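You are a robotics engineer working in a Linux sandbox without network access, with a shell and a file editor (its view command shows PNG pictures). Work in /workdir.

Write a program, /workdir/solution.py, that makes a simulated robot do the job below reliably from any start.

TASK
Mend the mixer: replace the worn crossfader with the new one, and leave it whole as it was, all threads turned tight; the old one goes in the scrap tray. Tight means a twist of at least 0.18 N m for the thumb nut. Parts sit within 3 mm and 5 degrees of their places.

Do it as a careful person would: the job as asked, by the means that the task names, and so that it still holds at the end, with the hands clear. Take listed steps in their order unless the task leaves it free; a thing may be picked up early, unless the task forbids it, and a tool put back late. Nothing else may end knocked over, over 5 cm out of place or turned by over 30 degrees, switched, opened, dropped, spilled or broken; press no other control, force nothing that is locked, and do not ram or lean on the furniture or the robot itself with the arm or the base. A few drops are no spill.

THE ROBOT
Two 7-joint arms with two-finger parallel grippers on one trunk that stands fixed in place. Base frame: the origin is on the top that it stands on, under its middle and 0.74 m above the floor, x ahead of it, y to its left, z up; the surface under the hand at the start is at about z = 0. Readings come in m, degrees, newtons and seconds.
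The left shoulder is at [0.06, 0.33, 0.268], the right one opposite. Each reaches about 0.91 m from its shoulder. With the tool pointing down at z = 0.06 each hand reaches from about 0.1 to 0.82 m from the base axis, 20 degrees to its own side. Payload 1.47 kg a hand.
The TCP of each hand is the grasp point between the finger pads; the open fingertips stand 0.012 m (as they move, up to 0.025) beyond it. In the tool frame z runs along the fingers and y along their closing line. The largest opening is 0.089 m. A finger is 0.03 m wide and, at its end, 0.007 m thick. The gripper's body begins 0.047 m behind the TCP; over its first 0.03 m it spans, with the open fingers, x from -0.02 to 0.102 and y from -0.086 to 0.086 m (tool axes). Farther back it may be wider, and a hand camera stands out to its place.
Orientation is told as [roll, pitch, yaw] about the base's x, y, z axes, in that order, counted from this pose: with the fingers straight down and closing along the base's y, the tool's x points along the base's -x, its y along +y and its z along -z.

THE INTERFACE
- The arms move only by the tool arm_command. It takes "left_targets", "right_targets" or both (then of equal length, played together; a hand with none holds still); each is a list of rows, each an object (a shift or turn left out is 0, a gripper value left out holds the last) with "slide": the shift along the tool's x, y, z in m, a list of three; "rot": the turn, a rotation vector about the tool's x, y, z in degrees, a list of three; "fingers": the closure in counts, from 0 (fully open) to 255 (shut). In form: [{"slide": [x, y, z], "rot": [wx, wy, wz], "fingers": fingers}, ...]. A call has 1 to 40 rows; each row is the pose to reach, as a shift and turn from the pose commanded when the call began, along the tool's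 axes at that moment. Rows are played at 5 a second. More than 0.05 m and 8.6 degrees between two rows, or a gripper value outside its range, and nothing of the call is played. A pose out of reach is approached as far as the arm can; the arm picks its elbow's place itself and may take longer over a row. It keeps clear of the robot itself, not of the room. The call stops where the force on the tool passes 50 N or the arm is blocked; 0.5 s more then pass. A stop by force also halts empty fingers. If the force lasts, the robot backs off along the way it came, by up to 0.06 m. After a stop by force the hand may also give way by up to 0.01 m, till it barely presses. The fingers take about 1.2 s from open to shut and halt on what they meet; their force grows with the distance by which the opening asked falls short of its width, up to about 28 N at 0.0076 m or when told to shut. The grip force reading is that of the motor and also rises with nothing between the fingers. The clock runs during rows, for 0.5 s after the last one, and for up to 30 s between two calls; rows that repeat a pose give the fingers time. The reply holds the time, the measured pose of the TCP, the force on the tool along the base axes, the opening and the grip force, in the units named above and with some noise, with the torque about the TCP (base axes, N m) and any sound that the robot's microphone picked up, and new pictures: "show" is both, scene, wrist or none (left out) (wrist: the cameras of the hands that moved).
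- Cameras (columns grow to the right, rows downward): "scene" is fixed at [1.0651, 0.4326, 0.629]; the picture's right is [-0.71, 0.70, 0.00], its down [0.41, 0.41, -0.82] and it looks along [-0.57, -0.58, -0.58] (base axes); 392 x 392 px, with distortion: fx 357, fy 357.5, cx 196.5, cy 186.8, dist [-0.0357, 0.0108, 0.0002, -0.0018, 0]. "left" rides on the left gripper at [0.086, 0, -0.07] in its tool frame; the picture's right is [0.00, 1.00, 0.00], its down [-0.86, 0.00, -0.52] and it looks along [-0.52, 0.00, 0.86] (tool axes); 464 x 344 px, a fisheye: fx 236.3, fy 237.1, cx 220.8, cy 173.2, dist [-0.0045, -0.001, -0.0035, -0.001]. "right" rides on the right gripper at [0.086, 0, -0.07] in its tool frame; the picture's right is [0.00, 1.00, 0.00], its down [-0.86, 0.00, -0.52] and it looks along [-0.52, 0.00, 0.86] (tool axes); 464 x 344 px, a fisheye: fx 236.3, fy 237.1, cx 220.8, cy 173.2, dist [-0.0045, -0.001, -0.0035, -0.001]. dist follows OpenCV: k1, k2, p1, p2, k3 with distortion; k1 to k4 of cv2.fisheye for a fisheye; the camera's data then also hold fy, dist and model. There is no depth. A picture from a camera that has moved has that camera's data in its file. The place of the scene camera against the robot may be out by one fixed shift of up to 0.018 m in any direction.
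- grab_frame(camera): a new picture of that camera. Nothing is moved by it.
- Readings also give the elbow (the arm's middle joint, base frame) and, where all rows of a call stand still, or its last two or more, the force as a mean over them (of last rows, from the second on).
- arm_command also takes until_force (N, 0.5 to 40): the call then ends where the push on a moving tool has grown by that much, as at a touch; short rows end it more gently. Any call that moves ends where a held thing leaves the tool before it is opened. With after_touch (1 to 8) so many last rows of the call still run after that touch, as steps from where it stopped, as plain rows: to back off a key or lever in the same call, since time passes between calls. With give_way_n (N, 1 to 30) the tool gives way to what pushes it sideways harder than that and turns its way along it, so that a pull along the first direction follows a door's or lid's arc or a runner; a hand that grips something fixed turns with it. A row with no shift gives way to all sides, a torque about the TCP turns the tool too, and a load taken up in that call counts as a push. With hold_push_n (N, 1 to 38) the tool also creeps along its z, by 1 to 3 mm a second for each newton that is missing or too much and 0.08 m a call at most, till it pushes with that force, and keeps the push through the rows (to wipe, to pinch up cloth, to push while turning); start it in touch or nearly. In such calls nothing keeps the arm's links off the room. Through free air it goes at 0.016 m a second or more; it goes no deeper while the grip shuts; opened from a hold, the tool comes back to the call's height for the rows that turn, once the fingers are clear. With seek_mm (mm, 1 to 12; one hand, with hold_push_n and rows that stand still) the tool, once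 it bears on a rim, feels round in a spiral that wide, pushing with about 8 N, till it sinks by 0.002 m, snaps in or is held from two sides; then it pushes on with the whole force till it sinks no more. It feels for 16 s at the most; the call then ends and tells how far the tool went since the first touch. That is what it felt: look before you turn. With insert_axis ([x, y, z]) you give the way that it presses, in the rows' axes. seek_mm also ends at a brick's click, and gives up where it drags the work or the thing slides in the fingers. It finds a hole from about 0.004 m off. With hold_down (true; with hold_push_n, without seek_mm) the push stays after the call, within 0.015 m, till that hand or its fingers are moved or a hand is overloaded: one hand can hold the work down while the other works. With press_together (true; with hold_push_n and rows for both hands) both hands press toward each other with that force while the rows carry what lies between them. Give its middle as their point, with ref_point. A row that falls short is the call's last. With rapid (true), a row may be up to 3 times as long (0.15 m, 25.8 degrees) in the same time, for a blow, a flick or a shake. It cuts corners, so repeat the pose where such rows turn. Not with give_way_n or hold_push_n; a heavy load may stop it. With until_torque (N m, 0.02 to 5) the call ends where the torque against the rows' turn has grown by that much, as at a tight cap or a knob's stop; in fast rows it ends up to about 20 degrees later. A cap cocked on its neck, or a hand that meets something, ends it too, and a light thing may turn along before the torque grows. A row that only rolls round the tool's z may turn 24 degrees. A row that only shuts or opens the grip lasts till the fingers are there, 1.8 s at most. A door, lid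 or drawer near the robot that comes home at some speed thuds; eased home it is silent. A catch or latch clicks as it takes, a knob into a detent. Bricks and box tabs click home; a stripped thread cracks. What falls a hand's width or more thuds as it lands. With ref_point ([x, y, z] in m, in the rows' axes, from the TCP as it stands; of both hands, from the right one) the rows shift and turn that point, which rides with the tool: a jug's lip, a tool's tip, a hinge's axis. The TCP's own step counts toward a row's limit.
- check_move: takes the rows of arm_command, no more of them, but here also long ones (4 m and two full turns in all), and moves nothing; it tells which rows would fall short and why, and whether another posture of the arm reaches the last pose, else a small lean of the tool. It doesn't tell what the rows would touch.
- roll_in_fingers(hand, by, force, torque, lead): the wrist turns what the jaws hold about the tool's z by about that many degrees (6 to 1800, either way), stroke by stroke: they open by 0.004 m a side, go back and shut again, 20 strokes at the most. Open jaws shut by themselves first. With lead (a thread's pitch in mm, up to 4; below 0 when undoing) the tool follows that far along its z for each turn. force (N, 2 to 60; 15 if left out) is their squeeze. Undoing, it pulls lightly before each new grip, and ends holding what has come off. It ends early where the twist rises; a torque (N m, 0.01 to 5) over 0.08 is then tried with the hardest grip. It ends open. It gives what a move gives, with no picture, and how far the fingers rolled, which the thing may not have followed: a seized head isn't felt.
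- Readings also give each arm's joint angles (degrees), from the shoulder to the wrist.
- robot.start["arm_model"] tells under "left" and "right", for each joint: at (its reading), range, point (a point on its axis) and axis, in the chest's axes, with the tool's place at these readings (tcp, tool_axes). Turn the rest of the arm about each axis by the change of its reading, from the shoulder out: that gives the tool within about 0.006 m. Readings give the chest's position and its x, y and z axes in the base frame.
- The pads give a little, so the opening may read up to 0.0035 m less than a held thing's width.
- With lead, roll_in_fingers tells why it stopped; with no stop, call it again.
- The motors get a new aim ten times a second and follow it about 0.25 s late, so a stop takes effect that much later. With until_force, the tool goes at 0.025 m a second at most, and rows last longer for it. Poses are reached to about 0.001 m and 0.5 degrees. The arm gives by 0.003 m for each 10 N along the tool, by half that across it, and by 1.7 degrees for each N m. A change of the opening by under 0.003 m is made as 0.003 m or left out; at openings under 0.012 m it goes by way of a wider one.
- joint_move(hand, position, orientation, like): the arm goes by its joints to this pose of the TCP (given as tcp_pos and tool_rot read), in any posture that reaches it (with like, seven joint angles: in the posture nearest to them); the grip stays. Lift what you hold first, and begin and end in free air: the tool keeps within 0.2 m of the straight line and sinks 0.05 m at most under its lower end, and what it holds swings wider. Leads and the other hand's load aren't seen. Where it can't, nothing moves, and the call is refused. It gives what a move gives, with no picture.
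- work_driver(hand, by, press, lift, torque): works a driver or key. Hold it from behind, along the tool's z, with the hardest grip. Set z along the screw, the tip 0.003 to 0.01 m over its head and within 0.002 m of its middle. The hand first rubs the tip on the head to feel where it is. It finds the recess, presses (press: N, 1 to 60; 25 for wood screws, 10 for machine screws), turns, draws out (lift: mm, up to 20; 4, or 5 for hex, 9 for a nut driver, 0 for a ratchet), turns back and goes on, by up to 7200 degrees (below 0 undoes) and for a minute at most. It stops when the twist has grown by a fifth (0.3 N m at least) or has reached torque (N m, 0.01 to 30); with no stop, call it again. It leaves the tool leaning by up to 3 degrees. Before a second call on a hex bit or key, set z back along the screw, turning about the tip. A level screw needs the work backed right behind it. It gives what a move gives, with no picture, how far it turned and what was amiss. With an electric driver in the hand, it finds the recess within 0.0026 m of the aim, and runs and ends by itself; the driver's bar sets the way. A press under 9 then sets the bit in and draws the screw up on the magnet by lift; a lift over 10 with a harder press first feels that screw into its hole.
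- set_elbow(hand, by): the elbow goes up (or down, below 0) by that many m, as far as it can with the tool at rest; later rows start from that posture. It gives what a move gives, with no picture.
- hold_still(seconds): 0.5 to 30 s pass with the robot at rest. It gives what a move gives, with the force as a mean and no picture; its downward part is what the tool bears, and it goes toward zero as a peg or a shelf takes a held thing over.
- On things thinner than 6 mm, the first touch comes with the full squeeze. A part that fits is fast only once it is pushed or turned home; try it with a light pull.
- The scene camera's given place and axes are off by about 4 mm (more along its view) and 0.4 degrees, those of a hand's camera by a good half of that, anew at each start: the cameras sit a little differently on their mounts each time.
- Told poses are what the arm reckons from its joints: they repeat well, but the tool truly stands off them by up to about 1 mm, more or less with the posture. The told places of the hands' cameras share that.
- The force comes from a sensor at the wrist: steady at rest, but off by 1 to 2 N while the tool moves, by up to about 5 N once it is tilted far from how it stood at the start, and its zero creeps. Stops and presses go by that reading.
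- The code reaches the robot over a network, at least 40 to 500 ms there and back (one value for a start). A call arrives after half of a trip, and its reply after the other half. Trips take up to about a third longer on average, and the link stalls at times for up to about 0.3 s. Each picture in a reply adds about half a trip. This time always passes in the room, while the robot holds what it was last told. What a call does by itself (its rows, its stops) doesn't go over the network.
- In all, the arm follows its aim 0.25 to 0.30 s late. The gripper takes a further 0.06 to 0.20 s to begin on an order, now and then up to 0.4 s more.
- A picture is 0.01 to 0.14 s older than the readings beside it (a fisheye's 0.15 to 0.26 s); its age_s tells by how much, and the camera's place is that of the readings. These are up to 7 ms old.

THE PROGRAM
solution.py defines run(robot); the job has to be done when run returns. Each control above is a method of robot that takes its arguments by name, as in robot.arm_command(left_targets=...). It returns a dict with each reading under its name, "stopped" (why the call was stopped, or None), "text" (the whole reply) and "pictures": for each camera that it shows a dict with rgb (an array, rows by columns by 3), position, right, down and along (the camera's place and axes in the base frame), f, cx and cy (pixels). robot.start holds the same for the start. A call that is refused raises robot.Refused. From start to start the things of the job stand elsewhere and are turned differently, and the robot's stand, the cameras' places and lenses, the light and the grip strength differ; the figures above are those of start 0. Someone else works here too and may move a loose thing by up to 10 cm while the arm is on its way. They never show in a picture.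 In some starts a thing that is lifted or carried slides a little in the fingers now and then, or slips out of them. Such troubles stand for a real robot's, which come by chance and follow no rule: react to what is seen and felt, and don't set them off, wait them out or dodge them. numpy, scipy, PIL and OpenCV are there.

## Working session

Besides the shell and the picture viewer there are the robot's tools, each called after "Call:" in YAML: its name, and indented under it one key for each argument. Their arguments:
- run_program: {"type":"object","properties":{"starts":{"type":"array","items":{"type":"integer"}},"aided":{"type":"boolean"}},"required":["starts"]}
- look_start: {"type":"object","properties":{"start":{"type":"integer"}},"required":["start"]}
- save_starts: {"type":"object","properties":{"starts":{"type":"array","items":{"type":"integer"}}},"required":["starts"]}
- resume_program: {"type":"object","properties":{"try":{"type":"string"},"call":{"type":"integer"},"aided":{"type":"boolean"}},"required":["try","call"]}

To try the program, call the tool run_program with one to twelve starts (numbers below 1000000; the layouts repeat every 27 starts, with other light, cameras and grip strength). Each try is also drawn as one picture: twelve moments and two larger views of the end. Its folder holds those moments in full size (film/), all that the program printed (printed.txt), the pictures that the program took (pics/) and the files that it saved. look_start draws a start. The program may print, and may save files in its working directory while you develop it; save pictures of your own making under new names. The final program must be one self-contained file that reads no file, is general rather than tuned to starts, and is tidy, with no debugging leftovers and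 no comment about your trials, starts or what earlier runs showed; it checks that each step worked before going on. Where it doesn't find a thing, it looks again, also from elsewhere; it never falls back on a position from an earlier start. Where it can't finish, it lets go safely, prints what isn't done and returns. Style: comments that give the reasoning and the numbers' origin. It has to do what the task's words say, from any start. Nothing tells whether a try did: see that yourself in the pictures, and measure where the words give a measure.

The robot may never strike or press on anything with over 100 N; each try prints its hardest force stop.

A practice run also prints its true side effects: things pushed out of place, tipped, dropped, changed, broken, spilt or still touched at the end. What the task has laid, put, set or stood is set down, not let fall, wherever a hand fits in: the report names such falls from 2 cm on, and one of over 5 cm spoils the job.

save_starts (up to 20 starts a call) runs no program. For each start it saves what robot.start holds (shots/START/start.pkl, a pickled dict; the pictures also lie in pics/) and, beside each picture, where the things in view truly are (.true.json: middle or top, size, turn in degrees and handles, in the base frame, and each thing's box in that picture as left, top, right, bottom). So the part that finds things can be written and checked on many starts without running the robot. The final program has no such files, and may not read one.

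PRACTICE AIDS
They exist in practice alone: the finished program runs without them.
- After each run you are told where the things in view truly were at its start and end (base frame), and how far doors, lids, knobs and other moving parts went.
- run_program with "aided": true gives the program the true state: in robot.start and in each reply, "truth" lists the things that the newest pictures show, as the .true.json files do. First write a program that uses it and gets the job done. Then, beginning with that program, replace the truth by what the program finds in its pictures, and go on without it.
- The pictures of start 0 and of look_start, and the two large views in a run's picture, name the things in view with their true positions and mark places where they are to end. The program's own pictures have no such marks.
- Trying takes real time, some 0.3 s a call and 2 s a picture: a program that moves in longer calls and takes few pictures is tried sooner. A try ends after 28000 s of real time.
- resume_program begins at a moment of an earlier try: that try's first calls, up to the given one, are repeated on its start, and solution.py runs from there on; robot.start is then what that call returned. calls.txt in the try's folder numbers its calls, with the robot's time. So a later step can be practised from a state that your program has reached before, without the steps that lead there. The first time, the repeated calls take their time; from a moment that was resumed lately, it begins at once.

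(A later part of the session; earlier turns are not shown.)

```bash
cd /workdir; cat dev/src/d_things.py dev/src/e_arm.py
```

```text
# ------------------------------------------------------------------------ the things
# Sizes were measured in calibrated pictures. The mixer's frame has its origin on the table
# under its middle; x runs along the crossfader and y towards the knobs.

KNOBS = [(x, y) for x in (-62, 62) for y in (39.4, 70.3, 101.2)]
STUDS = [(-76, -92), (76, -92)]
CHANNELS = [(-46, -26), (46, -26)]
SOCKET = (0, -90)
BOARD, PANEL, DECK = 46, 74, 75  # heights of the circuit board, the knobs' panel, the plate
PLATE_SEAT = at(0, -62, DECK - 1.5)

MIXER = union(
    [box((-100, 100), (-135, 135), (0, BOARD), spacing=30),
     box((-100, 100), (11, 135), (BOARD, PANEL), spacing=30),
     box((-100, 100), (-135, -131), (BOARD, 72), spacing=30)]
    + [box((x, 0.96 * x), (-135, 11), (BOARD, 72), spacing=30) for x in (-100, 100)]
    + [block((x, y, 82), (13, 13, 16)) for x, y in KNOBS]
    + [block((x, y, 59), (15, 17, 26)) + block((x, y, 77), (5, 5, 11)) for x, y in STUDS]
    + [block((x, y, 57), (15.5, 64, 23)) + block((x, y, 78), (2, 8, 18)) for x, y in CHANNELS]
    + [block((x, SOCKET[1], 53), (6, 26, 14)) for x in (-40, 40)])

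PLATE_EDGES = np.vstack(
    [edges(corners(0, 0, 200, 146), 1.5), edges(corners(0, -28, 52, 4)[::-1], 1.5, 4)]
    + [edges(corners(x, y + 62, 4, 52)[::-1], 1.5, 4) for x, y in CHANNELS])
KNOB_EDGES = np.vstack([edges(circle(x, y, 6.3, 8), 90) for x, y in KNOBS])
CLOSED_EDGES = np.vstack([KNOB_EDGES, PLATE_EDGES + np.r_[PLATE_SEAT[:3, 3], 0, 0, 0]])
INSIDE_EDGES = np.vstack([KNOB_EDGES] + [edges(circle(x, y, 8.4, 6, 30), 72, 4) for x, y in STUDS]
                         + [edges(corners(x, y, 15.5, 64), 68.5, 4) for x, y in CHANNELS])
WALL_EDGES = np.vstack([edges([(-95, 5), (95, 5), (95, -131), (-95, -131)], 72, skip=[0]),
                        edges([(-100, 5), (-100, -135), (100, -135), (100, 5)], 72, skip=[3]),
                        edges([(-94, 11), (94, 11)], PANEL, skip=[1])])


def open_edges(view, T):
    """Of the case's rims only those show well that have a dark face in view below them."""
    towards = unit(apply(inv(T), view.T[:3, 3]) - WALL_EDGES[:, :3])
    facing = (towards * np.cross(WALL_EDGES[:, 3:], Z)).sum(1) > 0.1
    return np.vstack([INSIDE_EDGES, WALL_EDGES[facing]])


PANEL_PATTERN = [('plain', 75, patch((-90, 90), (20, 125), 22), 1.5),
                 ('light', 75, patch((-90, 90), (20, 125), 22), -1),
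                 ('light', 90, np.array(KNOBS), 0.6),
                 ('light', 75, border(224, 294, 30), -1),
                 ('table', 40, border(290, 360, 40), 1.5)]
CLOSED_PATTERN = PANEL_PATTERN + [
    ('plain', 75, patch((-92, 92), (-127, 3), 20), 1.5), ('light', 75, patch((-92, 92), (-127, 3), 20), 2.5),
    ('brass', 85, np.vstack([circle(x, y, 7, 4) for x, y in STUDS]), 1)]
OPEN_PATTERN = PANEL_PATTERN + [
    ('light', 70, np.array(list(product((-46, 46), range(-52, 1, 13)))), 1), ('brass', 70, np.array(STUDS), 0.5),
    ('plain', 46, patch((-60, 60), (-110, -60), 20), -1), ('light', 70, border(194, 264, 25), -1.5)]

TRAY = union([box((-75, 75), (-55, 55), (0, 4), spacing=30)]
             + [box((x, x), (-55, 55), (0, 28), pad=3, spacing=30) for x in (-73, 73)]
             + [box((-75, 75), (y, y), (0, 28), pad=3, spacing=30) for y in (-53, 53)])
TRAY_FLOOR = 4
TRAY_PATTERN = [('red', 30, border(140, 100, 14), 2), ('red', 30, border(110, 70, 18), 1),
                ('red', 30, border(168, 128, 16), -2)]
BLOCK = box((-50, 50), (-25, 25), (0, 12), pad=2, spacing=30)
BLOCK_PATTERN = [('brown', 14, patch((-44, 44), (-19, 19), 11), 3),
                 ('brown', 14, border(118, 68, 14), -2), ('table', 0, border(140, 90, 20), 1)]
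# The leaflet is a sheet of 420 x 297 that leans back by 27 degrees on a prop.
LEAFLET = (box((-210, 210), (0, 4), (0, 297), pad=12, spacing=60).moved(at(0, -96) @ turn(X, -27))
           + box((-210, 210), (0, 96), (0, 170), pad=12, spacing=60))
LEAFLET_PATTERN = [('table', 0, patch((-200, 200), (-112, -112), 25), 1),
                   ('table', 0, patch((-200, 200), (-150, -150), 25), 0.5)]
for height in (10, 70, 130, 190, 250):
    sheet = (height * 0.51 - 96,) * 2
    LEAFLET_PATTERN += [('paper', height, patch((-200, 200), sheet, 25), 0.5),
                        ('table', height, patch((-200, 200), sheet, 40), -0.3),
                        ('paper', height, patch((-228, 228), sheet, 456), -0.3)]


TABLE = box((-1000, 2000), (-1500, 1500), (-200, 0), spacing=3000)
TILTS = (0, 8, -8, 16, -16, 24, -24, 32, -32)


class Grip:
    """A way to hold a part: the tool's pose in the part's frame, and the width it reads."""

    def __init__(self, tool, width, tilt, opening, plan=None):
        self.tool, self.width, self.tilt, self.opening = tool, width, tilt, min(opening, OPEN)
        self.plan = plan or self  # the grip as it was meant, which all choices go by

    def swung(self, by):
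        """The part's axes once the hand has tilted by that much more."""
        return pose(axes=(tool_axes(0, self.tilt + by) @ inv(self.tool))[:3, :3])


class Part:
    """Something to take off or put on. Its frame lies in the middle of its main body.

    half: half that body's size. inset: how far above its bottom the fingers end.
    entry: how far above its seat it first meets what it fits on.
    """
    rests, leans = [np.eye(4)], []  # how it can be set down, and how else it may come to lie
    yaws = (0, 180)  # the turns that leave it the same
    distance = 150  # for a close look
    sure, enough = 0.65, 0.55  # scores from which no other pose need be tried, and one is believed
    large = False
    rounding = 0  # how much smaller its outline looks than its box

    def __init__(self, name, colour, seat):
        self.name, self.colour, self.seat = name, colour, seat
        self.T, self.fitted = None, True
        self.settled = False  # it was set down, or seen closely, at T

    @property
    def toppled(self):
        """Does it lie so that no grip from above can put it on its seat?"""
        return self.T[2, 2] < 0.7

    def span(self, axis):
        """The width and the middle that the fingers find along one of its axes."""
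        return 2 * np.abs(axis) @ self.half, np.zeros(3)

    def rest_of(self, T):
        return max(self.rests, key=lambda rest: rest[2, :3] @ T[2, :3])

    def lying(self, x, y, floor, yaw, rest):
        return at(x, y, floor - self.shape.moved(rest).bottom(), yaw) @ rest

    def advance(self, rest):
        """Tilted, the 30 mm wide finger dips a corner; moved on by this, it covers more."""
        return 12

    def grip(self, rest, yaw, tilt, shift=None):
        """With a shift, for cramped places, the fingers open less and stand that far aside."""
        axes, lean = tool_axes(yaw, tilt), np.sin(np.radians(tilt))
        width, middle = self.span((inv(rest) @ axes)[:3, 1])
        low = self.inset - np.abs(rest[2, :3]) @ self.half + 15 * abs(lean)
        aside = shift or self.advance(rest) * lean
        tip = apply(rest, middle) + Z * low + aside * tool_axes(yaw)[:3, 0]
        return Grip(inv(rest) @ backed(pose(tip) @ axes, tip_length(width)), width, tilt,
                    width + (14 if shift is None else 8))

    def grip_yaws(self, T):
        return 0, 90, 180, 270

    def grips(self, T, shifts=(None,)):
        """A tilted finger's raised corner would miss the part, so it is never shifted over it."""
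        return [self.grip(self.rest_of(T), yaw, tilt, shift)
                for yaw, tilt, shift in product(self.grip_yaws(T), TILTS, shifts) if tilt * (shift or 0) >= -80]

    def vertices(self, T):
        return np.array(list(product((-1, 1), repeat=3))) * (self.half - self.rounding)

    def outline(self, view, T):
        vertices = self.vertices(T)
        uv = view.project(apply(T, vertices)).astype(np.float32)
        return edges(vertices[cv2.convexHull(uv, clockwise=True, returnPoints=False)[:, 0]], step=2.5)

    def pattern(self):
        return [(self.colour, 9, circle(0, 0, radius), weight)
                for radius, weight in ((4, 2), (9, 1), (13, 0.4), (23, -1.5))]

    def marks(self, view, T):
        """How well the marks that tell its ends apart agree with a pose."""
        return 0


class Cap(Part):
    half, inset, entry, rounding, sure = np.array([11, 7, 8.5]), 2.5, 9, 0.6, 0.9
    shape = block((0, 0, 0), 2 * half, spacing=8)
    rests = [turn(X, a) for a in (0, 90, 180, 270)] + [turn(Y, a) for a in (90, 270)]

    def advance(self, rest):
        """Held by the finger's middle, it has the least way to fall once it is swung upright."""
        return 12 * (rest[2, 2] > 0.7)

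    def marks(self, view, T):
        """A white line runs along its top."""
        line, *sides = (apply(T, [(x, y, 8.5) for x in range(-7, 8, 2)]) for y in (0, -3.5, 3.5))
        if T[:3, 2] @ unit(view.T[:3, 3] - T[:3, 3]) < 0.25 or not view.sees(line).all():
            return 0
        brighter = view.read('shade', line) - np.maximum(*(view.read('shade', side) for side in sides))
        return np.clip(np.median(brighter) - 0.15, -0.15, 0.3)


class Nut(Part):
    """A twelve-sided disc, 10 mm thick, on a collar."""
    half, inset, entry, sure = np.array([12.4, 12.4, 7.5]), 2.5, 8, 0.85
    shape = block((0, 0, 2.5), (24.8, 24.8, 10), spacing=9) + block((0, 0, -5), (14.4, 14.4, 5))
    rests = [turn(X, a) for a in (0, 90, 180, 270)]
    leans = [turn(X, 38), turn(X, -38)]  # on the rims of both disc and collar
    climb, thread = 0.8 / 360, 6 * 360  # per degree; the stud holds six turns
    undone = 0  # degrees from tight

    def tool_at(self, grip, yaw, more=0):
        """The tool's pose on the nut as it stands on its thread, or when undone by more."""
        return raised(self.T, max(self.undone + more, 0) * self.climb) @ turn(Z, yaw) @ grip.tool

    def advance(self, rest):
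        return 13 * (abs(rest[2, 2]) > 0.7)  # on its edge it is tall enough

    def grip_yaws(self, T):
        return range(0, 360, 30 if abs(T[2, 2]) > 0.7 else 90)

    def span(self, axis):
        return (15 if abs(axis[2]) > 0.7 else 24.8), np.zeros(3)

    def vertices(self, T):
        """Lying flat, only the disc's upper face is lit well enough to be seen."""
        rings = [(12.5, 7.5), (12.5, -2.5), (7.2, -7.5)]
        if abs(T[2, 2]) > 0.9:
            rings = [rings[int(T[2, 2] < 0)]]
        return np.array([(x, y, z) for radius, z in rings for x, y in circle(0, 0, radius, 24)])

    def marks(self, view, T):
        """Its hole is dark, and the collar sets that off from the middle of the outline."""
        facing = T[:3, 2] @ unit(view.T[:3, 3] - T[:3, 3])
        if abs(facing) < 0.3:
            return 0.1
        end = 7.5 * np.sign(facing)
        hole, rim = (view.read('shade', apply(T, np.c_[circle(0, 0, r), np.full(12, end)])) for r in (0.6, 3.6))
        return np.clip(0.3 * (np.sort(rim)[1] - hole.mean()), -0.15, 0.3)


class Plate(Part):
    half, inset, entry = np.array([100, 73, 1.5]), 10.5, 15
    shape = block((0, 0, 0), 2 * half, spacing=20) + box((-5, 5), (10, 60), (1.5, 25))
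    yaws, distance, large = (0,), 230, True

    def span(self, axis):
        return 10, np.array([0, 24, 0])  # the handle's end nearest to the plate's middle

    def grip_yaws(self, T):
        return 90, 270

    def outline(self, view, T):
        return PLATE_EDGES

    def pattern(self):
        face = patch((-92, 92), (-65, 65), 22)
        return [('plain', 3, face, 2), ('light', 3, face, 1), ('plain', 3, border(222, 168, 20), -2),
                ('light', 15, patch((0, 0), (15, 55), 10), -0.7)]


class Fader(Part):
    half, inset, entry = np.array([38, 9, 11]), 5, 16
    shape = union([block((0, 0, 0), 2 * half, spacing=10), box((-4, 4), (-1, 1), (11, 29.5))]
                  + [block((x, 0, -14.25), (4, 4, 6.5)) for x in (-22, 22)])
    rests = [turn(X, 90), np.eye(4), turn(X, 270)]
    distance, large, sure, enough = 180, True, 0.95, 0.75
    toppled = False  # the hands can turn it over between them

    def span(self, axis):
        if abs(axis[2]) > 0.7:  # from between its pins to the lever's tip
            return 40.5, Z * 9.25
        return super().span(axis)

    def grip(self, rest, yaw, tilt, shift=None):
        grip = super().grip(rest, yaw, tilt, shift)
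        if grip.width == 40.5:  # the fingers go deeper, for the thin lever, and keep between the pins
            grip = super().grip(rest, yaw, tilt, shift and 0)
            grip.tool = inv(rest) @ raised(rest @ grip.tool, -3)
        return grip

    def pattern(self):
        return [(self.colour, 14, patch((-32, 32), (-5, 5), 8), 2),
                (self.colour, 14, border(98, 50, 12), -1.5)]

    def marks(self, view, T):
        """The grey lever stands on one side, two brass pins on the other."""
        lever = view.read('plain', apply(T, [(x, 0, z) for x in (-2, 0, 2) for z in (19, 22, 25, 28)]))
        pins = view.read('brass', apply(T, [(x, 0, z) for x in (-22, 22) for z in (-14, -16)]))
        return 0.3 * (lever.mean() + pins.mean())


# -------------------------------------------------------------------------- one arm

SHUT = 0
ROW_TURN, ROW_ROLL = 8.3, 23.5  # just under what one row may turn, and roll about the fingers


class Slipped(Trouble):
    """What the hand held is gone."""


def line(A, B, step, twist=None):
    """Poses from A (left out) to B, a row apart. twist picks the way round the tool's z."""
    axis = np.cross(A[:3, 2], B[:3, 2])
    swing = unit(axis) * angle(A[:3, 2], B[:3, 2])
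    roll = yaw_of(inv(turn(swing) @ A) @ B)
    if twist is not None:
        roll += 360 * round((twist - roll) / 360)
    n = int(max(apart(A, B) / step, np.hypot(roll, norm(swing)) / ROW_TURN)) + 1
    return [pose(A[:3, 3] + (B[:3, 3] - A[:3, 3]) * f, (turn(swing, f) @ A @ turn(Z, roll * f))[:3, :3])
            for f in np.arange(1, n + 1) / n]


class Arm:
    """An arm's last readings, the pose it was last told, and what it holds."""

    def __init__(self, robot, side):
        self.robot, self.side, self.sign = robot, side, 1 if side == 'left' else -1
        self.heard = ''
        self.read(robot.start)
        self.tare()
        self.aim = self.T
        self.unreachable = []
        self.held = self.grip = None
        self.mount, self.calibrated, self.pressing = np.eye(4), False, False

    def read(self, reply):
        def reading(name):
            return np.array(reply[f'{self.side}_{name}'], float)

        axes = Rotation.from_euler('xyz', reading('tool_rot'), degrees=True).as_matrix()
        self.T = pose(1000 * reading('tcp_pos'), axes) @ DOWN
        self.force, self.torque = reading('wrist_force'), reading('ft_torque')
        self.width, self.elbow = 1000 * float(reading('gripper_width')), 1000 * reading('elbow')
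        self.last_joint = reading('joint angles')[6] * self.sign
        self.heard += str(reply.get('heard') or '')

    def tare(self):
        """To be called in free air: the sensor's zero creeps, and changes with the tool's tilt."""
        self.zero_force, self.zero_torque, self.heard = self.force, self.torque, ''

    @property
    def load(self):
        return self.force - self.zero_force

    def twist(self, point):
        """The torque about the upright through a point, which a tilted tool's TCP lies beside."""
        return (self.torque - self.zero_torque + np.cross(self.T[:3, 3] - point, self.load) / 1000)[2]

    def posture(self, T):
        return Posture(self.side, T)

    def reaches(self, T, slack=0):
        return self.posture(T).possible(slack) and not any(
            apart(T, U) < 70 and norm(rotvec(inv(T) @ U)) < 40 for U in self.unreachable)

    def rows(self, steps):
        """Rows for tool poses; a number among them asks for that opening of the fingers."""
        rows, shift, spin = [], np.zeros(3), np.zeros(3)
        for step in steps:
            row = {}
            if np.ndim(step):
                step = inv(self.aim) @ step
                shift, before, spin = step[:3, 3], spin, rotvec(step)
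                if norm(spin - before) > 180:  # carry on past half a turn
                    spin = spin - 360 * unit(spin)
            else:
                row['fingers'] = round(255 * (1 - step / OPEN))
            rows.append({'slide': (shift / 1000).tolist(), 'rot': spin.tolist(), **row})
        return rows

    def play(self, steps, **options):
        """Runs the steps and tells whether they were stopped or fell far short."""
        for first in range(0, len(steps), 40):
            part = steps[first:first + 40]
            reply = self.robot.arm_command(**{f'{self.side}_targets': self.rows(part)}, **options)
            self.read(reply)
            self.aim = ([self.aim] + [step for step in part if np.ndim(step)])[-1]
            # Rows count from the pose last told, which the robot changes when it stops or
            # yields. Where nothing bends the arm, that pose is the one it stands at.
            short = apart(self.aim, self.T) * (norm(self.force) < 4)
            if reply['stopped'] or short > 3:
                self.aim = self.T
            if self.held:
                self.held.T = self.T @ inv(self.grip.tool)
                if self.width < self.grip.width - 5:
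                    raise Slipped(f'the {self.held.name} slipped from the fingers')
            if reply['stopped'] or short > 15:
                return True
        return False

    def move(self, T, step=20, **options):
        return self.play(line(self.aim, T, step), **options)

    def settle(self, T):
        """Moves to T and takes up what the joints' play leaves over."""
        self.move(T)
        if apart(self.T, T) > 0.7:
            self.aim = self.T
            self.move(T)

    def lower(self, T, beyond, force):
        """Feels down to T and a little beyond; gives the touch's height above T, or None."""
        self.tare()
        near = raised(T, min(4, self.aim[2, 3] - T[2, 3]))
        path = line(self.aim, near, 5) + line(near, raised(T, -beyond), 2)
        return self.T[2, 3] - T[2, 3] if self.play(path, until_force=force) else None

    def bear(self, force):
        """Pushes straight down with that force (pulls, below 0), or until something gives.

        The arm bends like a spring of 1.2 to 3.3 N a millimetre, and in doing so also pushes
        sideways, which would cock a part in its seat. Both are corrected step by step.
        """
        start = self.T
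        for _ in range(14):
            excess = self.load - force * Z
            if norm(excess) < 2.5 or apart(self.T, start) > 8:
                return
            self.move(pose(np.clip(excess * (0.2, 0.2, 0.4), -5, 5)) @ self.aim, 3)

    def seek(self, force):
        """Feels round for the hole and presses straight down, however the tool is tilted."""
        self.play([self.aim] * 5, hold_push_n=force, seek_mm=4, insert_axis=(-self.aim[2, :3]).tolist())
        self.bear(0)
        self.aim = self.T

    def tug(self):
        """Pulls lightly and tells whether the held part stays: 4 mm of give are 4 to 6 N."""
        before = self.force[2]
        for _ in range(2):
            self.play([raised(self.aim, 4)] * 2)
            if not 1.5 < before - self.force[2] < 4.5:  # else it is in doubt, and pulls further
                break
        return before - self.force[2] >= 4.5

    def let_go(self, back=30):
        opening = self.grip.opening if self.grip else min(self.width + 14, OPEN)
        self.held = self.grip = None
        self.play([opening])
        clear = backed(self.T, back)
        for _ in range(3):
            if apart(self.T, clear) > 4:
                self.move(clear, 12)

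    def lift_elbow(self):
        """The elbow drifts outward as the hand moves; the planning takes it to be up."""
        by = self.posture(self.T).elbow[2] - self.elbow[2]
        if by > 6:
            self.read(self.robot.set_elbow(hand=self.side, by=by / 1000))

    def follow(self, path, wall):
        """Plays a long way in pieces and tells whether it was stopped.

        The elbow drifts by up to 25 mm a row, so the nearer the wall, the shorter the pieces.
        """
        while path:
            self.lift_elbow()
            count = int(np.clip((wall - abs(self.elbow[1]) - 125) / 25, 2, 10))
            if self.play(path[:count]):
                return True
            path = path[count:]
        self.lift_elbow()
        return False

    def shape(self):
        body = Posture(self.side, self.T).shape(self.width, self.elbow)
        return body + self.held.shape.moved(self.held.T) if self.held else body
```

```bash
cd /workdir; cat dev/src/f_scene.py
```

```text
# ------------------------------------------------------- knowing the scene, moving in it

HIGH = 380  # a hand at this height passes over the leaflet, the tallest thing on the table


class Scene:
    """Where everything is, how to look at it, and how to get a hand there."""

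    def __init__(self, robot):
        self.robot = robot
        self.arms = {side: Arm(robot, side) for side in SHOULDER}
        self.tints = {name: table_tint(p['rgb']) for name, p in robot.start['pictures'].items()}
        self.caps = [Cap('crossfader cap', 'red', at(*SOCKET, 86.5, 90))]
        self.caps += [Cap('channel fader cap', 'black', at(x, y, 86.5)) for x, y in CHANNELS]
        self.nuts = [Nut('thumb nut', 'brass', at(x, y, DECK + 7.5)) for x, y in STUDS]
        self.plate = Plate('fader plate', 'shade', PLATE_SEAT)
        self.worn = Fader('worn crossfader', 'brown', at(*SOCKET, BOARD + 11))
        self.new = Fader('new crossfader', 'blue', self.worn.seat)
        self.new.fitted = False
        self.parts = [*self.caps, *self.nuts, self.plate, self.worn, self.new]
        self.mixer = self.tray = self.block = self.leaflet = None
        self.overviews = [self.view(name, picture) for name, picture in robot.start['pictures'].items()]
        self.walls, self.room = {}, STAND + TABLE
        self.find_walls(self.overviews)

    def other(self, arm):
        return self.arms['right' if arm.side == 'left' else 'left']

    def set_mixer(self, T):
        self.mixer = T
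        for part in self.parts:
            if part.fitted:
                part.T = T @ part.seat

    def things(self, *without):
        """What stands about, less the given parts and those in a hand."""
        without += tuple(arm.held for arm in self.arms.values())
        fixed = ((MIXER, self.mixer), (TRAY, self.tray), (BLOCK, self.block), (LEAFLET, self.leaflet))
        loose = [(part.shape, part.T) for part in self.parts if part not in without]
        return union(shape.moved(T) for shape, T in (*fixed, *loose) if T is not None)

    def obstacles(self, *without):
        return self.things(*without) + self.room

    # ---- moving

    def workable(self, arm, grip, T, obstacles, lift=30):
        """Can the hand come along its fingers to a part at T, close on it, and lift it?"""
        T = T @ grip.tool
        return (arm.reaches(T) and all(arm.reaches(U, slack=7) for U in (raised(T, lift), backed(T, 34)))
                and all(arm.posture(backed(T, back)).shape(width).gap(obstacles) > 0.5
                        for back, width in ((0, grip.opening), (0, grip.width), (34, grip.opening))))

    def route(self, arm, goal):
        """Rows that take a hand to the goal and keep clear of everything, or None."""
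        obstacles, start = self.obstacles() + self.other(arm).shape(), arm.aim
        load = arm.held.shape.moved(inv(arm.grip.tool)) if arm.held else Shape()

        def room(T):
            posture = Posture(arm.side, T)
            if not FOLDED - 10 < posture.stretch < REACH + 10 or posture.room < -15:
                return -99
            return (posture.shape(arm.width) + load.moved(T)).gap(obstacles)

        def spin(T):
            told = Posture(arm.side, T).spin
            return told + 360 * round((arm.last_joint - told) / 360) if T is start else told

        def leg(A, B, step):
            return line(A, B, step, spin(A) - spin(B)) if np.abs(A - B).max() > 0.01 else []

        def way(stops):  # the arm lags, so each corner is held for a row
            legs = [leg(A, B, 28 if arm.held else 42) for A, B in zip(stops, stops[1:])]
            return [T for poses in legs for T in poses + poses[-1:]][:-1]

        def clear(*stops):
            poses = [T for A, B in zip(stops, stops[1:]) for T in leg(A, B, 7)]
            while poses:
                gap = room(poses[-1])  # near its ends a way cannot have more room than they have
                if gap < min([12] + [there - 3 for end, there in ends if apart(poses[-1], end) < 45]):
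                    return False
                del poses[-int(np.clip(gap / 7, 1, 5)):]
            return True

        def over(T, level):  # drawn in towards the shoulder where it would be out of reach
            T = raised(T, level - T[2, 3])
            inward = unit((SHOULDER[arm.side] - T[:3, 3]) * (1, 1, 0))
            return pose(inward * 1.3 * max(Posture(arm.side, T).stretch - REACH - 5, 0)) @ T

        ends = [(T, room(T)) for T in (start, goal)]
        if ends[1][1] < 0:
            return None
        for extra in (0, 20, 45, 80, 130, 190, 260):  # best is up, across and down
            level = max(start[2, 3], goal[2, 3]) + extra
            stops = start, over(start, level), over(goal, level), goal
            if clear(*stops):
                return way(stops)
        # Else branches grow from both ends, backwards and upwards, until two can be joined.
        chance, trees = np.random.default_rng(0), ([[start]], [[goal]])
        for k in range(400):
            tree = trees[k % 2]
            branch = tree[int(len(tree) * chance.random() ** 2)]
            T = (pose(chance.normal((0, 0, 30), 50)) @ backed(branch[-1], chance.uniform(0, 120))
                 @ turn(chance.normal(0, 8, 3)))
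            if Posture(arm.side, T).possible(slack=7) and clear(branch[-1], T):
                tree.append(branch + [T])
                for other in trees[1 - k % 2][:1] + trees[1 - k % 2][-4:]:
                    head, tail = (other, tree[-1]) if k % 2 else (tree[-1], other)
                    if clear(head[-1], tail[-1]):
                        return way(head + tail[::-1])
        return None

    def travel(self, arm, goal, opening=None):
        """Takes a hand to a pose, with the fingers at the narrower of their two openings."""
        if opening is not None and opening < arm.width - 3:
            arm.play([opening])
        path = self.route(arm, goal)
        if path is None and not self.other(arm).held and self.retire(self.other(arm)):
            path = self.route(arm, goal)
        if path is None:
            if not (self.other(arm).held or arm.held):
                arm.unreachable.append(goal)
            raise Trouble(f'no free way for the {arm.side} hand')
        stopped = arm.follow(path, self.walls[arm.side])
        if stopped or norm(rotvec(inv(goal) @ arm.T)) > 6:
            if norm(arm.force) < 4:  # it keeps clear of the robot's own body by rules of its own
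                arm.unreachable.append(goal)
            raise Trouble(f'the {arm.side} hand did not get where it was sent')
        if apart(arm.T, goal) > 3:
            arm.move(goal)
        if opening is not None and opening > arm.width + 3:
            arm.play([opening])

    def retire(self, arm, first=True):
        """Takes a hand high up to its own side; tells whether it had to move."""
        y = min(self.walls[arm.side] - 150, 500) * arm.sign
        rest = pose((480, y, HIGH)) @ tool_axes(180)
        if arm.pressing:
            arm.pressing = False
            arm.move(raised(arm.T, 25), 8)
        if apart(arm.T, rest) < 10:
            return False
        path = self.route(arm, rest)
        if path is None and first and self.retire(self.other(arm), False):
            path = self.route(arm, rest)
        if path is None or arm.follow(path, self.walls[arm.side]):
            raise Trouble(f'the {arm.side} hand cannot draw back')
        return True

    def use(self, arm):
        """Gives one hand the table to itself."""
        if not (self.other(arm).pressing or self.other(arm).held):
            self.retire(self.other(arm))
        if arm.pressing:
            self.retire(arm)
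        return arm

    # ---- looking

    def view(self, camera, picture=None):
        picture = picture or self.robot.grab_frame(camera=camera)['pictures'][camera]
        mount = self.arms[camera].mount if camera in self.arms else np.eye(4)
        return View(picture, mount, self.tints[camera], union(a.shape() for a in self.arms.values()))

    def look(self, arm, point, distance, like=None, slant=0):
        """Takes a picture of a point, the tool turned as much like `like` as it can.

        Shiny faces glare when seen from straight above; slant keeps the camera off that line.
        """
        like = arm.aim if like is None else like
        width = arm.width if arm.held or arm.width > 30 else 36  # shut fingers hide the middle
        obstacles, options = self.obstacles(), []
        for axes in [pose(axes=like[:3, :3])] + [
                tool_axes(yaw, tilt) for yaw in range(0, 360, 15) for tilt in (0, 15, 30, 45)]:
            sights = [(abs(down - 24) + abs(side) / 2, turn((side, -down, 0))[:3, 2])
                      for down in (8, 16, 24, 32) for side in (0, 22, -22)]
            sights = sorted((sight for sight in sights if slant <= angle(apply(axes, sight[1]), -Z) < 40),
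                            key=lambda sight: sight[0])
            for (cost, sight), more in product(sights[:3], (0, 40, 90)):
                T = pose(point - apply(axes, CAMERA + (distance + more) * sight)) @ axes
                options.append((cost + norm(rotvec(inv(like) @ T)) + more, T))
        options = [(cost + arm.posture(T).effort() / 3, T) for cost, T in options if arm.reaches(T)]
        for _, T in sorted(options, key=lambda option: option[0]):
            if arm.posture(T).shape(width).gap(obstacles) > 20:
                self.travel(arm, T, None if arm.held else width)
                return self.view(arm.side)
        raise Trouble(f'the {arm.side} hand cannot get a view')

    def nearest(self, point):
        return min(self.arms.values(), key=lambda arm: norm(point[:2] - SHOULDER[arm.side][:2]))

    def overview(self, y=360):
        """Pictures of the whole table: from each hand, high over its side, and the fixed camera."""
        views = []
        for arm in self.arms.values():
            if not arm.held:
                self.travel(arm, pose((570, arm.sign * y, HIGH)) @ tool_axes(180 - arm.sign * 10, 22), OPEN)
                views.append(self.view(arm.side))
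        return views + [self.view('scene')]

    def survey(self):
        """Finds all that stands on the table, to a centimetre or so."""
        for arm in self.arms.values():
            x, y, z = arm.aim[:3, 3]
            arm.move(pose((np.clip(480 - x, 0, 60), 0, max(HIGH - z, 0))) @ arm.aim, 40)
            arm.move(pose((max(x, 480), np.clip(y, -420, 420), max(z, HIGH)), arm.aim[:3, :3]), 40)
        for y in (360, 160, 260):
            self.overviews += self.overview(y)
            if self.find_things(self.overviews):
                first = self.nearest(apply(self.mixer, (*SOCKET, 0)))
                self.calibrate(first)
                return self.calibrate(self.other(first))
        raise GiveUp('the mixer, the tray and the new crossfader were not all to be seen')

    def find_walls(self, views):
        """70 mm beyond each end of the table is a wall, evenly shaded, or another table."""
        for side, arm in self.arms.items():
            ys = np.arange(460, 1000, 10)
            votes = plan_view(views, ['table'], np.arange(150, 650, 20), arm.sign * ys, 0, Shape())
            end = ys[np.cumsum(votes['table'].sum(0)).argmax()]
            beyond = np.array(list(product(range(0, 900, 30), [arm.sign * (end + 70)], range(0, 300, 20))))
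            shades = np.concatenate([view.read('shade', beyond)[view.sees(beyond)] for view in views])
            varied = len(shades) > 20 and np.ptp(np.percentile(shades, (10, 90))) > 0.6
            self.walls[side] = end + (300 if varied else 50)
            self.room += box((-1000, 2000), arm.sign * np.array([end + 50, 2000]),
                             (0, 250 if varied else 2000), spacing=3000)

    def find_things(self, views):
        def best(pattern, step, yaws, least):
            score, T = sweep(views, pattern, (450, 0), 600, step, yaws, things=known, count=1)[0]
            return T if score > least else None

        known = Shape()
        self.leaflet = best(LEAFLET_PATTERN, 10, np.arange(0, 360, 4), 0)
        mixer = best(CLOSED_PATTERN, 8, np.arange(0, 360, 5), 0.7)
        if mixer is None:
            return False
        self.set_mixer(mixer)
        known = MIXER.moved(mixer) + LEAFLET.moved(self.leaflet)
        self.tray = best(TRAY_PATTERN, 6, np.arange(0, 180, 6), 0.8)
        self.block = best(BLOCK_PATTERN, 6, np.arange(0, 180, 10), 0.8)
        new = best(self.new.pattern(), 6, np.arange(0, 180, 15), 0.5)
        if new is not None:
            self.new.T = self.new.lying(*new[:3, 3], yaw_of(new), self.new.rests[0])
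        return self.tray is not None and new is not None

    def fit_mixer(self, views, T, **options):
        outline = (lambda view, T: CLOSED_EDGES) if self.plate.fitted else open_edges
        on_it = MIXER + union(part.shape.moved(part.seat) for part in self.parts if part.fitted)
        return fit(views, outline, T, things=on_it.moved, **options)

    def find_mixer(self, views, radius, **options):
        """Searches about the mixer's last place; gives its pose and the camera's correction."""
        pattern = CLOSED_PATTERN if self.plate.fitted else OPEN_PATTERN
        yaws = yaw_of(self.mixer) + np.arange(-radius, radius + 1, 6) / 3
        for _, T in sweep(views, pattern, self.mixer[:3, 3], radius, 4, yaws, count=2):
            T, share, count, mount = self.fit_mixer(views, T, radii=(12, 8, 6, 4, 2.5, 2, 2), **options)
            if share > 0.5 and count > 40:
                return T, mount
        return None, None

    def calibrate(self, arm):
        """Learns how the camera sits on this hand, from the mixer seen from several sides."""
        middle = apply(self.mixer, (0, -45, DECK))
        facing = 180 + np.degrees(np.arctan2(*(middle - SHOULDER[arm.side])[1::-1]))
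        views = [self.look(self.use(arm), middle, 215, tool_axes(facing + yaw))
                 for yaw in (75, 0, -75)]
        T, mount = self.find_mixer(views, 120, mount=True)
        if T is None:
            raise Trouble('the mixer is not to be made out')
        if self.other(arm).calibrated and apart(T, self.mixer) < 6:
            # The nearer hand has had the better look; both are to agree on the mixer's place.
            T, _, _, mount = self.fit_mixer(views, self.mixer, mount=True, spread=(0.1, 0.1, 0, 0, 0, 0.1))
        arm.mount, arm.calibrated = arm.mount @ mount, True
        self.set_mixer(T)
        self.overviews += views

    def mixer_in_sight(self, arm):
        """Fits the mixer to what the hand sees from where it is; tells whether that worked."""
        T, share, count, _ = self.fit_mixer([self.view(arm.side)], self.mixer,
                                            spread=(2, 2, 0, 0, 0, 0.7), radii=(6, 4, 2.5, 2))
        if (share > 0.5 and count > 25) or (share > 0.35 and count > 55):  # glare hides some edges
            self.set_mixer(T)
            return True
        return False

    def locate_mixer(self, arm, like=None):
        for distance in (200, 300):
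            view = self.look(self.use(arm), apply(self.mixer, (0, -55, DECK)), distance, like)
            T, share, count, _ = self.fit_mixer([view], self.mixer)
            if share < 0.5 or count < 50:
                T, _ = self.find_mixer([view], 130)
            if T is not None:
                return self.set_mixer(T)
        raise Trouble('the mixer is not to be made out')

    def locate_tray(self, arm):
        for distance in (250, 380):
            view = self.look(arm, self.tray[:3, 3], distance)
            score, T = sweep([view], TRAY_PATTERN, self.tray[:3, 3], 140, 3, np.arange(0, 180, 4),
                             things=MIXER.moved(self.mixer), count=1)[0]
            if score > 0.3:
                self.tray = T
            if score > 0.65:
                return
        raise Trouble('the scrap tray is not to be made out')

    def floor_at(self, point):
        """The height of what a loose part would lie on there."""
        def within(T, length, width):
            return T is not None and np.all(np.abs(apply(inv(T), point)[:2]) < (length / 2, width / 2))

        if within(self.mixer, 200, 270):
            return DECK if self.plate.fitted or apply(inv(self.mixer), point)[1] > 11 else BOARD
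        return TRAY_FLOOR if within(self.tray, 150, 110) else 14 if within(self.block, 100, 50) else 0

    def fallen(self, part, T):
        """Where a part would come to lie from T, if it did not bounce."""
        rest = part.rest_of(T)
        return part.lying(*T[:2, 3], self.floor_at(T[:3, 3]), yaw_of(T @ inv(rest)), rest)

    def candidates(self, part, views, centre, radius):
        """Where the views show something of the part's colour and size, best first."""
        others = [p.T for p in self.parts if p is not part and p.T is not None and not p.large]
        if part.colour == 'brass':
            others += [self.mixer @ nut.seat for nut in self.nuts if not self.plate.fitted]
        yaws = np.arange(0, 360 if part is self.plate else 180, 8) if part.large else [0]
        found = []
        for floor in {0, DECK, DECK if self.plate.fitted else BOARD}:
            hiding = LEAFLET.moved(self.leaflet) + (Shape() if floor else MIXER.moved(self.mixer))
            for score, T in sweep(views, part.pattern(), centre, radius, max(2, radius / 100), yaws,
                                  floor, hiding, count=5):
                level = self.floor_at(T[:3, 3])
                if (score > 0.25 and abs(level - floor) < 15
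                        and (part.large or all(norm((T - other)[:2, 3]) > 12 for other in others))):
                    found.append((score, raised(T, level - floor)))
        return [T for _, T in sorted(found, key=lambda item: -item[0])]

    def recognise(self, part, views, starts, spread=(6, 6, 0, 0, 0, 25), radii=(9, 6, 4, 2.5, 2.5)):
        """Fits the part from each starting pose; gives the best as (score, pose)."""
        things, results = self.things(part), [(0, None)]
        for start in starts:
            T, share, count, _ = fit(views, part.outline, start, part.colour, spread,
                                     lambda T: things, radii, within=1.4)
            marks = [part.marks(view, T) for view in views]
            if count > (30 if part.large else 12):  # where it was left is a little likelier
                results.append((share + max(marks, key=abs) + 0.08 * (start is part.T), T))
        return max(results, key=lambda result: result[0])

    def recognise_level(self, part, views, place):
        yaws = (0, 180) if part.large else (0, 45, 90, 135)
        starts = [part.lying(*T[:3, 3], yaw_of(T) + yaw, rest)
                  for T in self.candidates(part, views, place, 60)[:2]
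                  for rest, yaw in product(part.rests + part.leans, yaws)]
        return self.recognise(part, views, starts + [part.T] * part.settled)

    def recognise_leaning(self, part, views, place):
        """For a part that has fallen on or against something; two views tell its height."""
        found = [sweep(views, part.pattern(), place, 80, 4, np.arange(0, 180, 8), floor, count=1)[0]
                 for floor in range(0, 101, 10)]
        T = max(found, key=lambda item: item[0])[1]
        leans = np.vstack([(0, 0), circle(0, 0, 20, 4), circle(0, 0, 40, 8)])
        starts = [T @ turn((*lean, 0)) @ part.lying(0, 0, 0, yaw, rest)
                  for lean, rest, yaw in product(leans, part.rests, (0, 180))]
        score, T = self.recognise(part, views, starts, (12,) * 6, (24, 16, 12, 9, 6, 4, 2.5, 2.5))
        if T is None or (MIXER.moved(self.mixer) + TABLE).depth(T[None, :3, 3])[0] < -3:
            return 0, None
        level = self.fallen(part, T)
        return score, level if apart(T, level) < 6 and angle(T[2, :3], level[2, :3]) < 12 else T

    def find(self, part, arm, like=None):
        """Looks closely where the part was last; if it is not there, farther and farther about."""
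        def search(place, slant):
            views = [self.look(self.use(arm), place, part.distance, like, slant)]
            score, T = self.recognise(part, views, [part.T] * part.settled)
            if score < part.sure:
                score, T = self.recognise_level(part, views, place)
                if score < 0.4 and not part.large:
                    return False
                # One view tells neither how high it lies nor surely which way round.
                place = T[:3, 3] if score > 0.4 else place
                aside = 100 if arm.posture(arm.aim).spin > 0 else -100
                views.append(self.look(arm, place, part.distance, turn(Z, aside) @ arm.aim, slant))
                score, T = self.recognise_level(part, views, place)
            if score < part.sure and part.large:
                better, leaning = self.recognise_leaning(part, views, place)
                score, T = (better, leaning) if better > score + 0.15 else (score, T)
            if score > part.enough:
                part.T, part.settled = T, True
            return score > part.enough

        last = part.T[:3, 3]
        if search(last, 21):
            return
        for wide in (False, True):
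            views = self.overview() if wide else [self.look(arm, last, 330, like, 21)]
            for T in self.candidates(part, views, (450, 0) if wide else last, 600 if wide else 200)[:3]:
                arm = self.nearest(T[:3, 3])
                if search(T[:3, 3] + 10 * Z, 21 if wide else 28):
                    return
        raise Trouble(f'the {part.name} is not to be found')

    def check_hold(self, arm):
        """Sees whether the plate has slid in the fingers: along them, across, or by turning."""
        part, view = arm.held, self.view(arm.side)
        view.T = inv(arm.T) @ view.T
        view.screen = gripper_shape(round(arm.width))
        T, share, count, _ = fit([view], part.outline, inv(arm.grip.tool), part.colour, (3, 0.5, 3, 0.3, 4, 0.5))
        if share > 0.6 and count > 20:
            arm.grip.tool = inv(T)
            part.T = arm.T @ T
```

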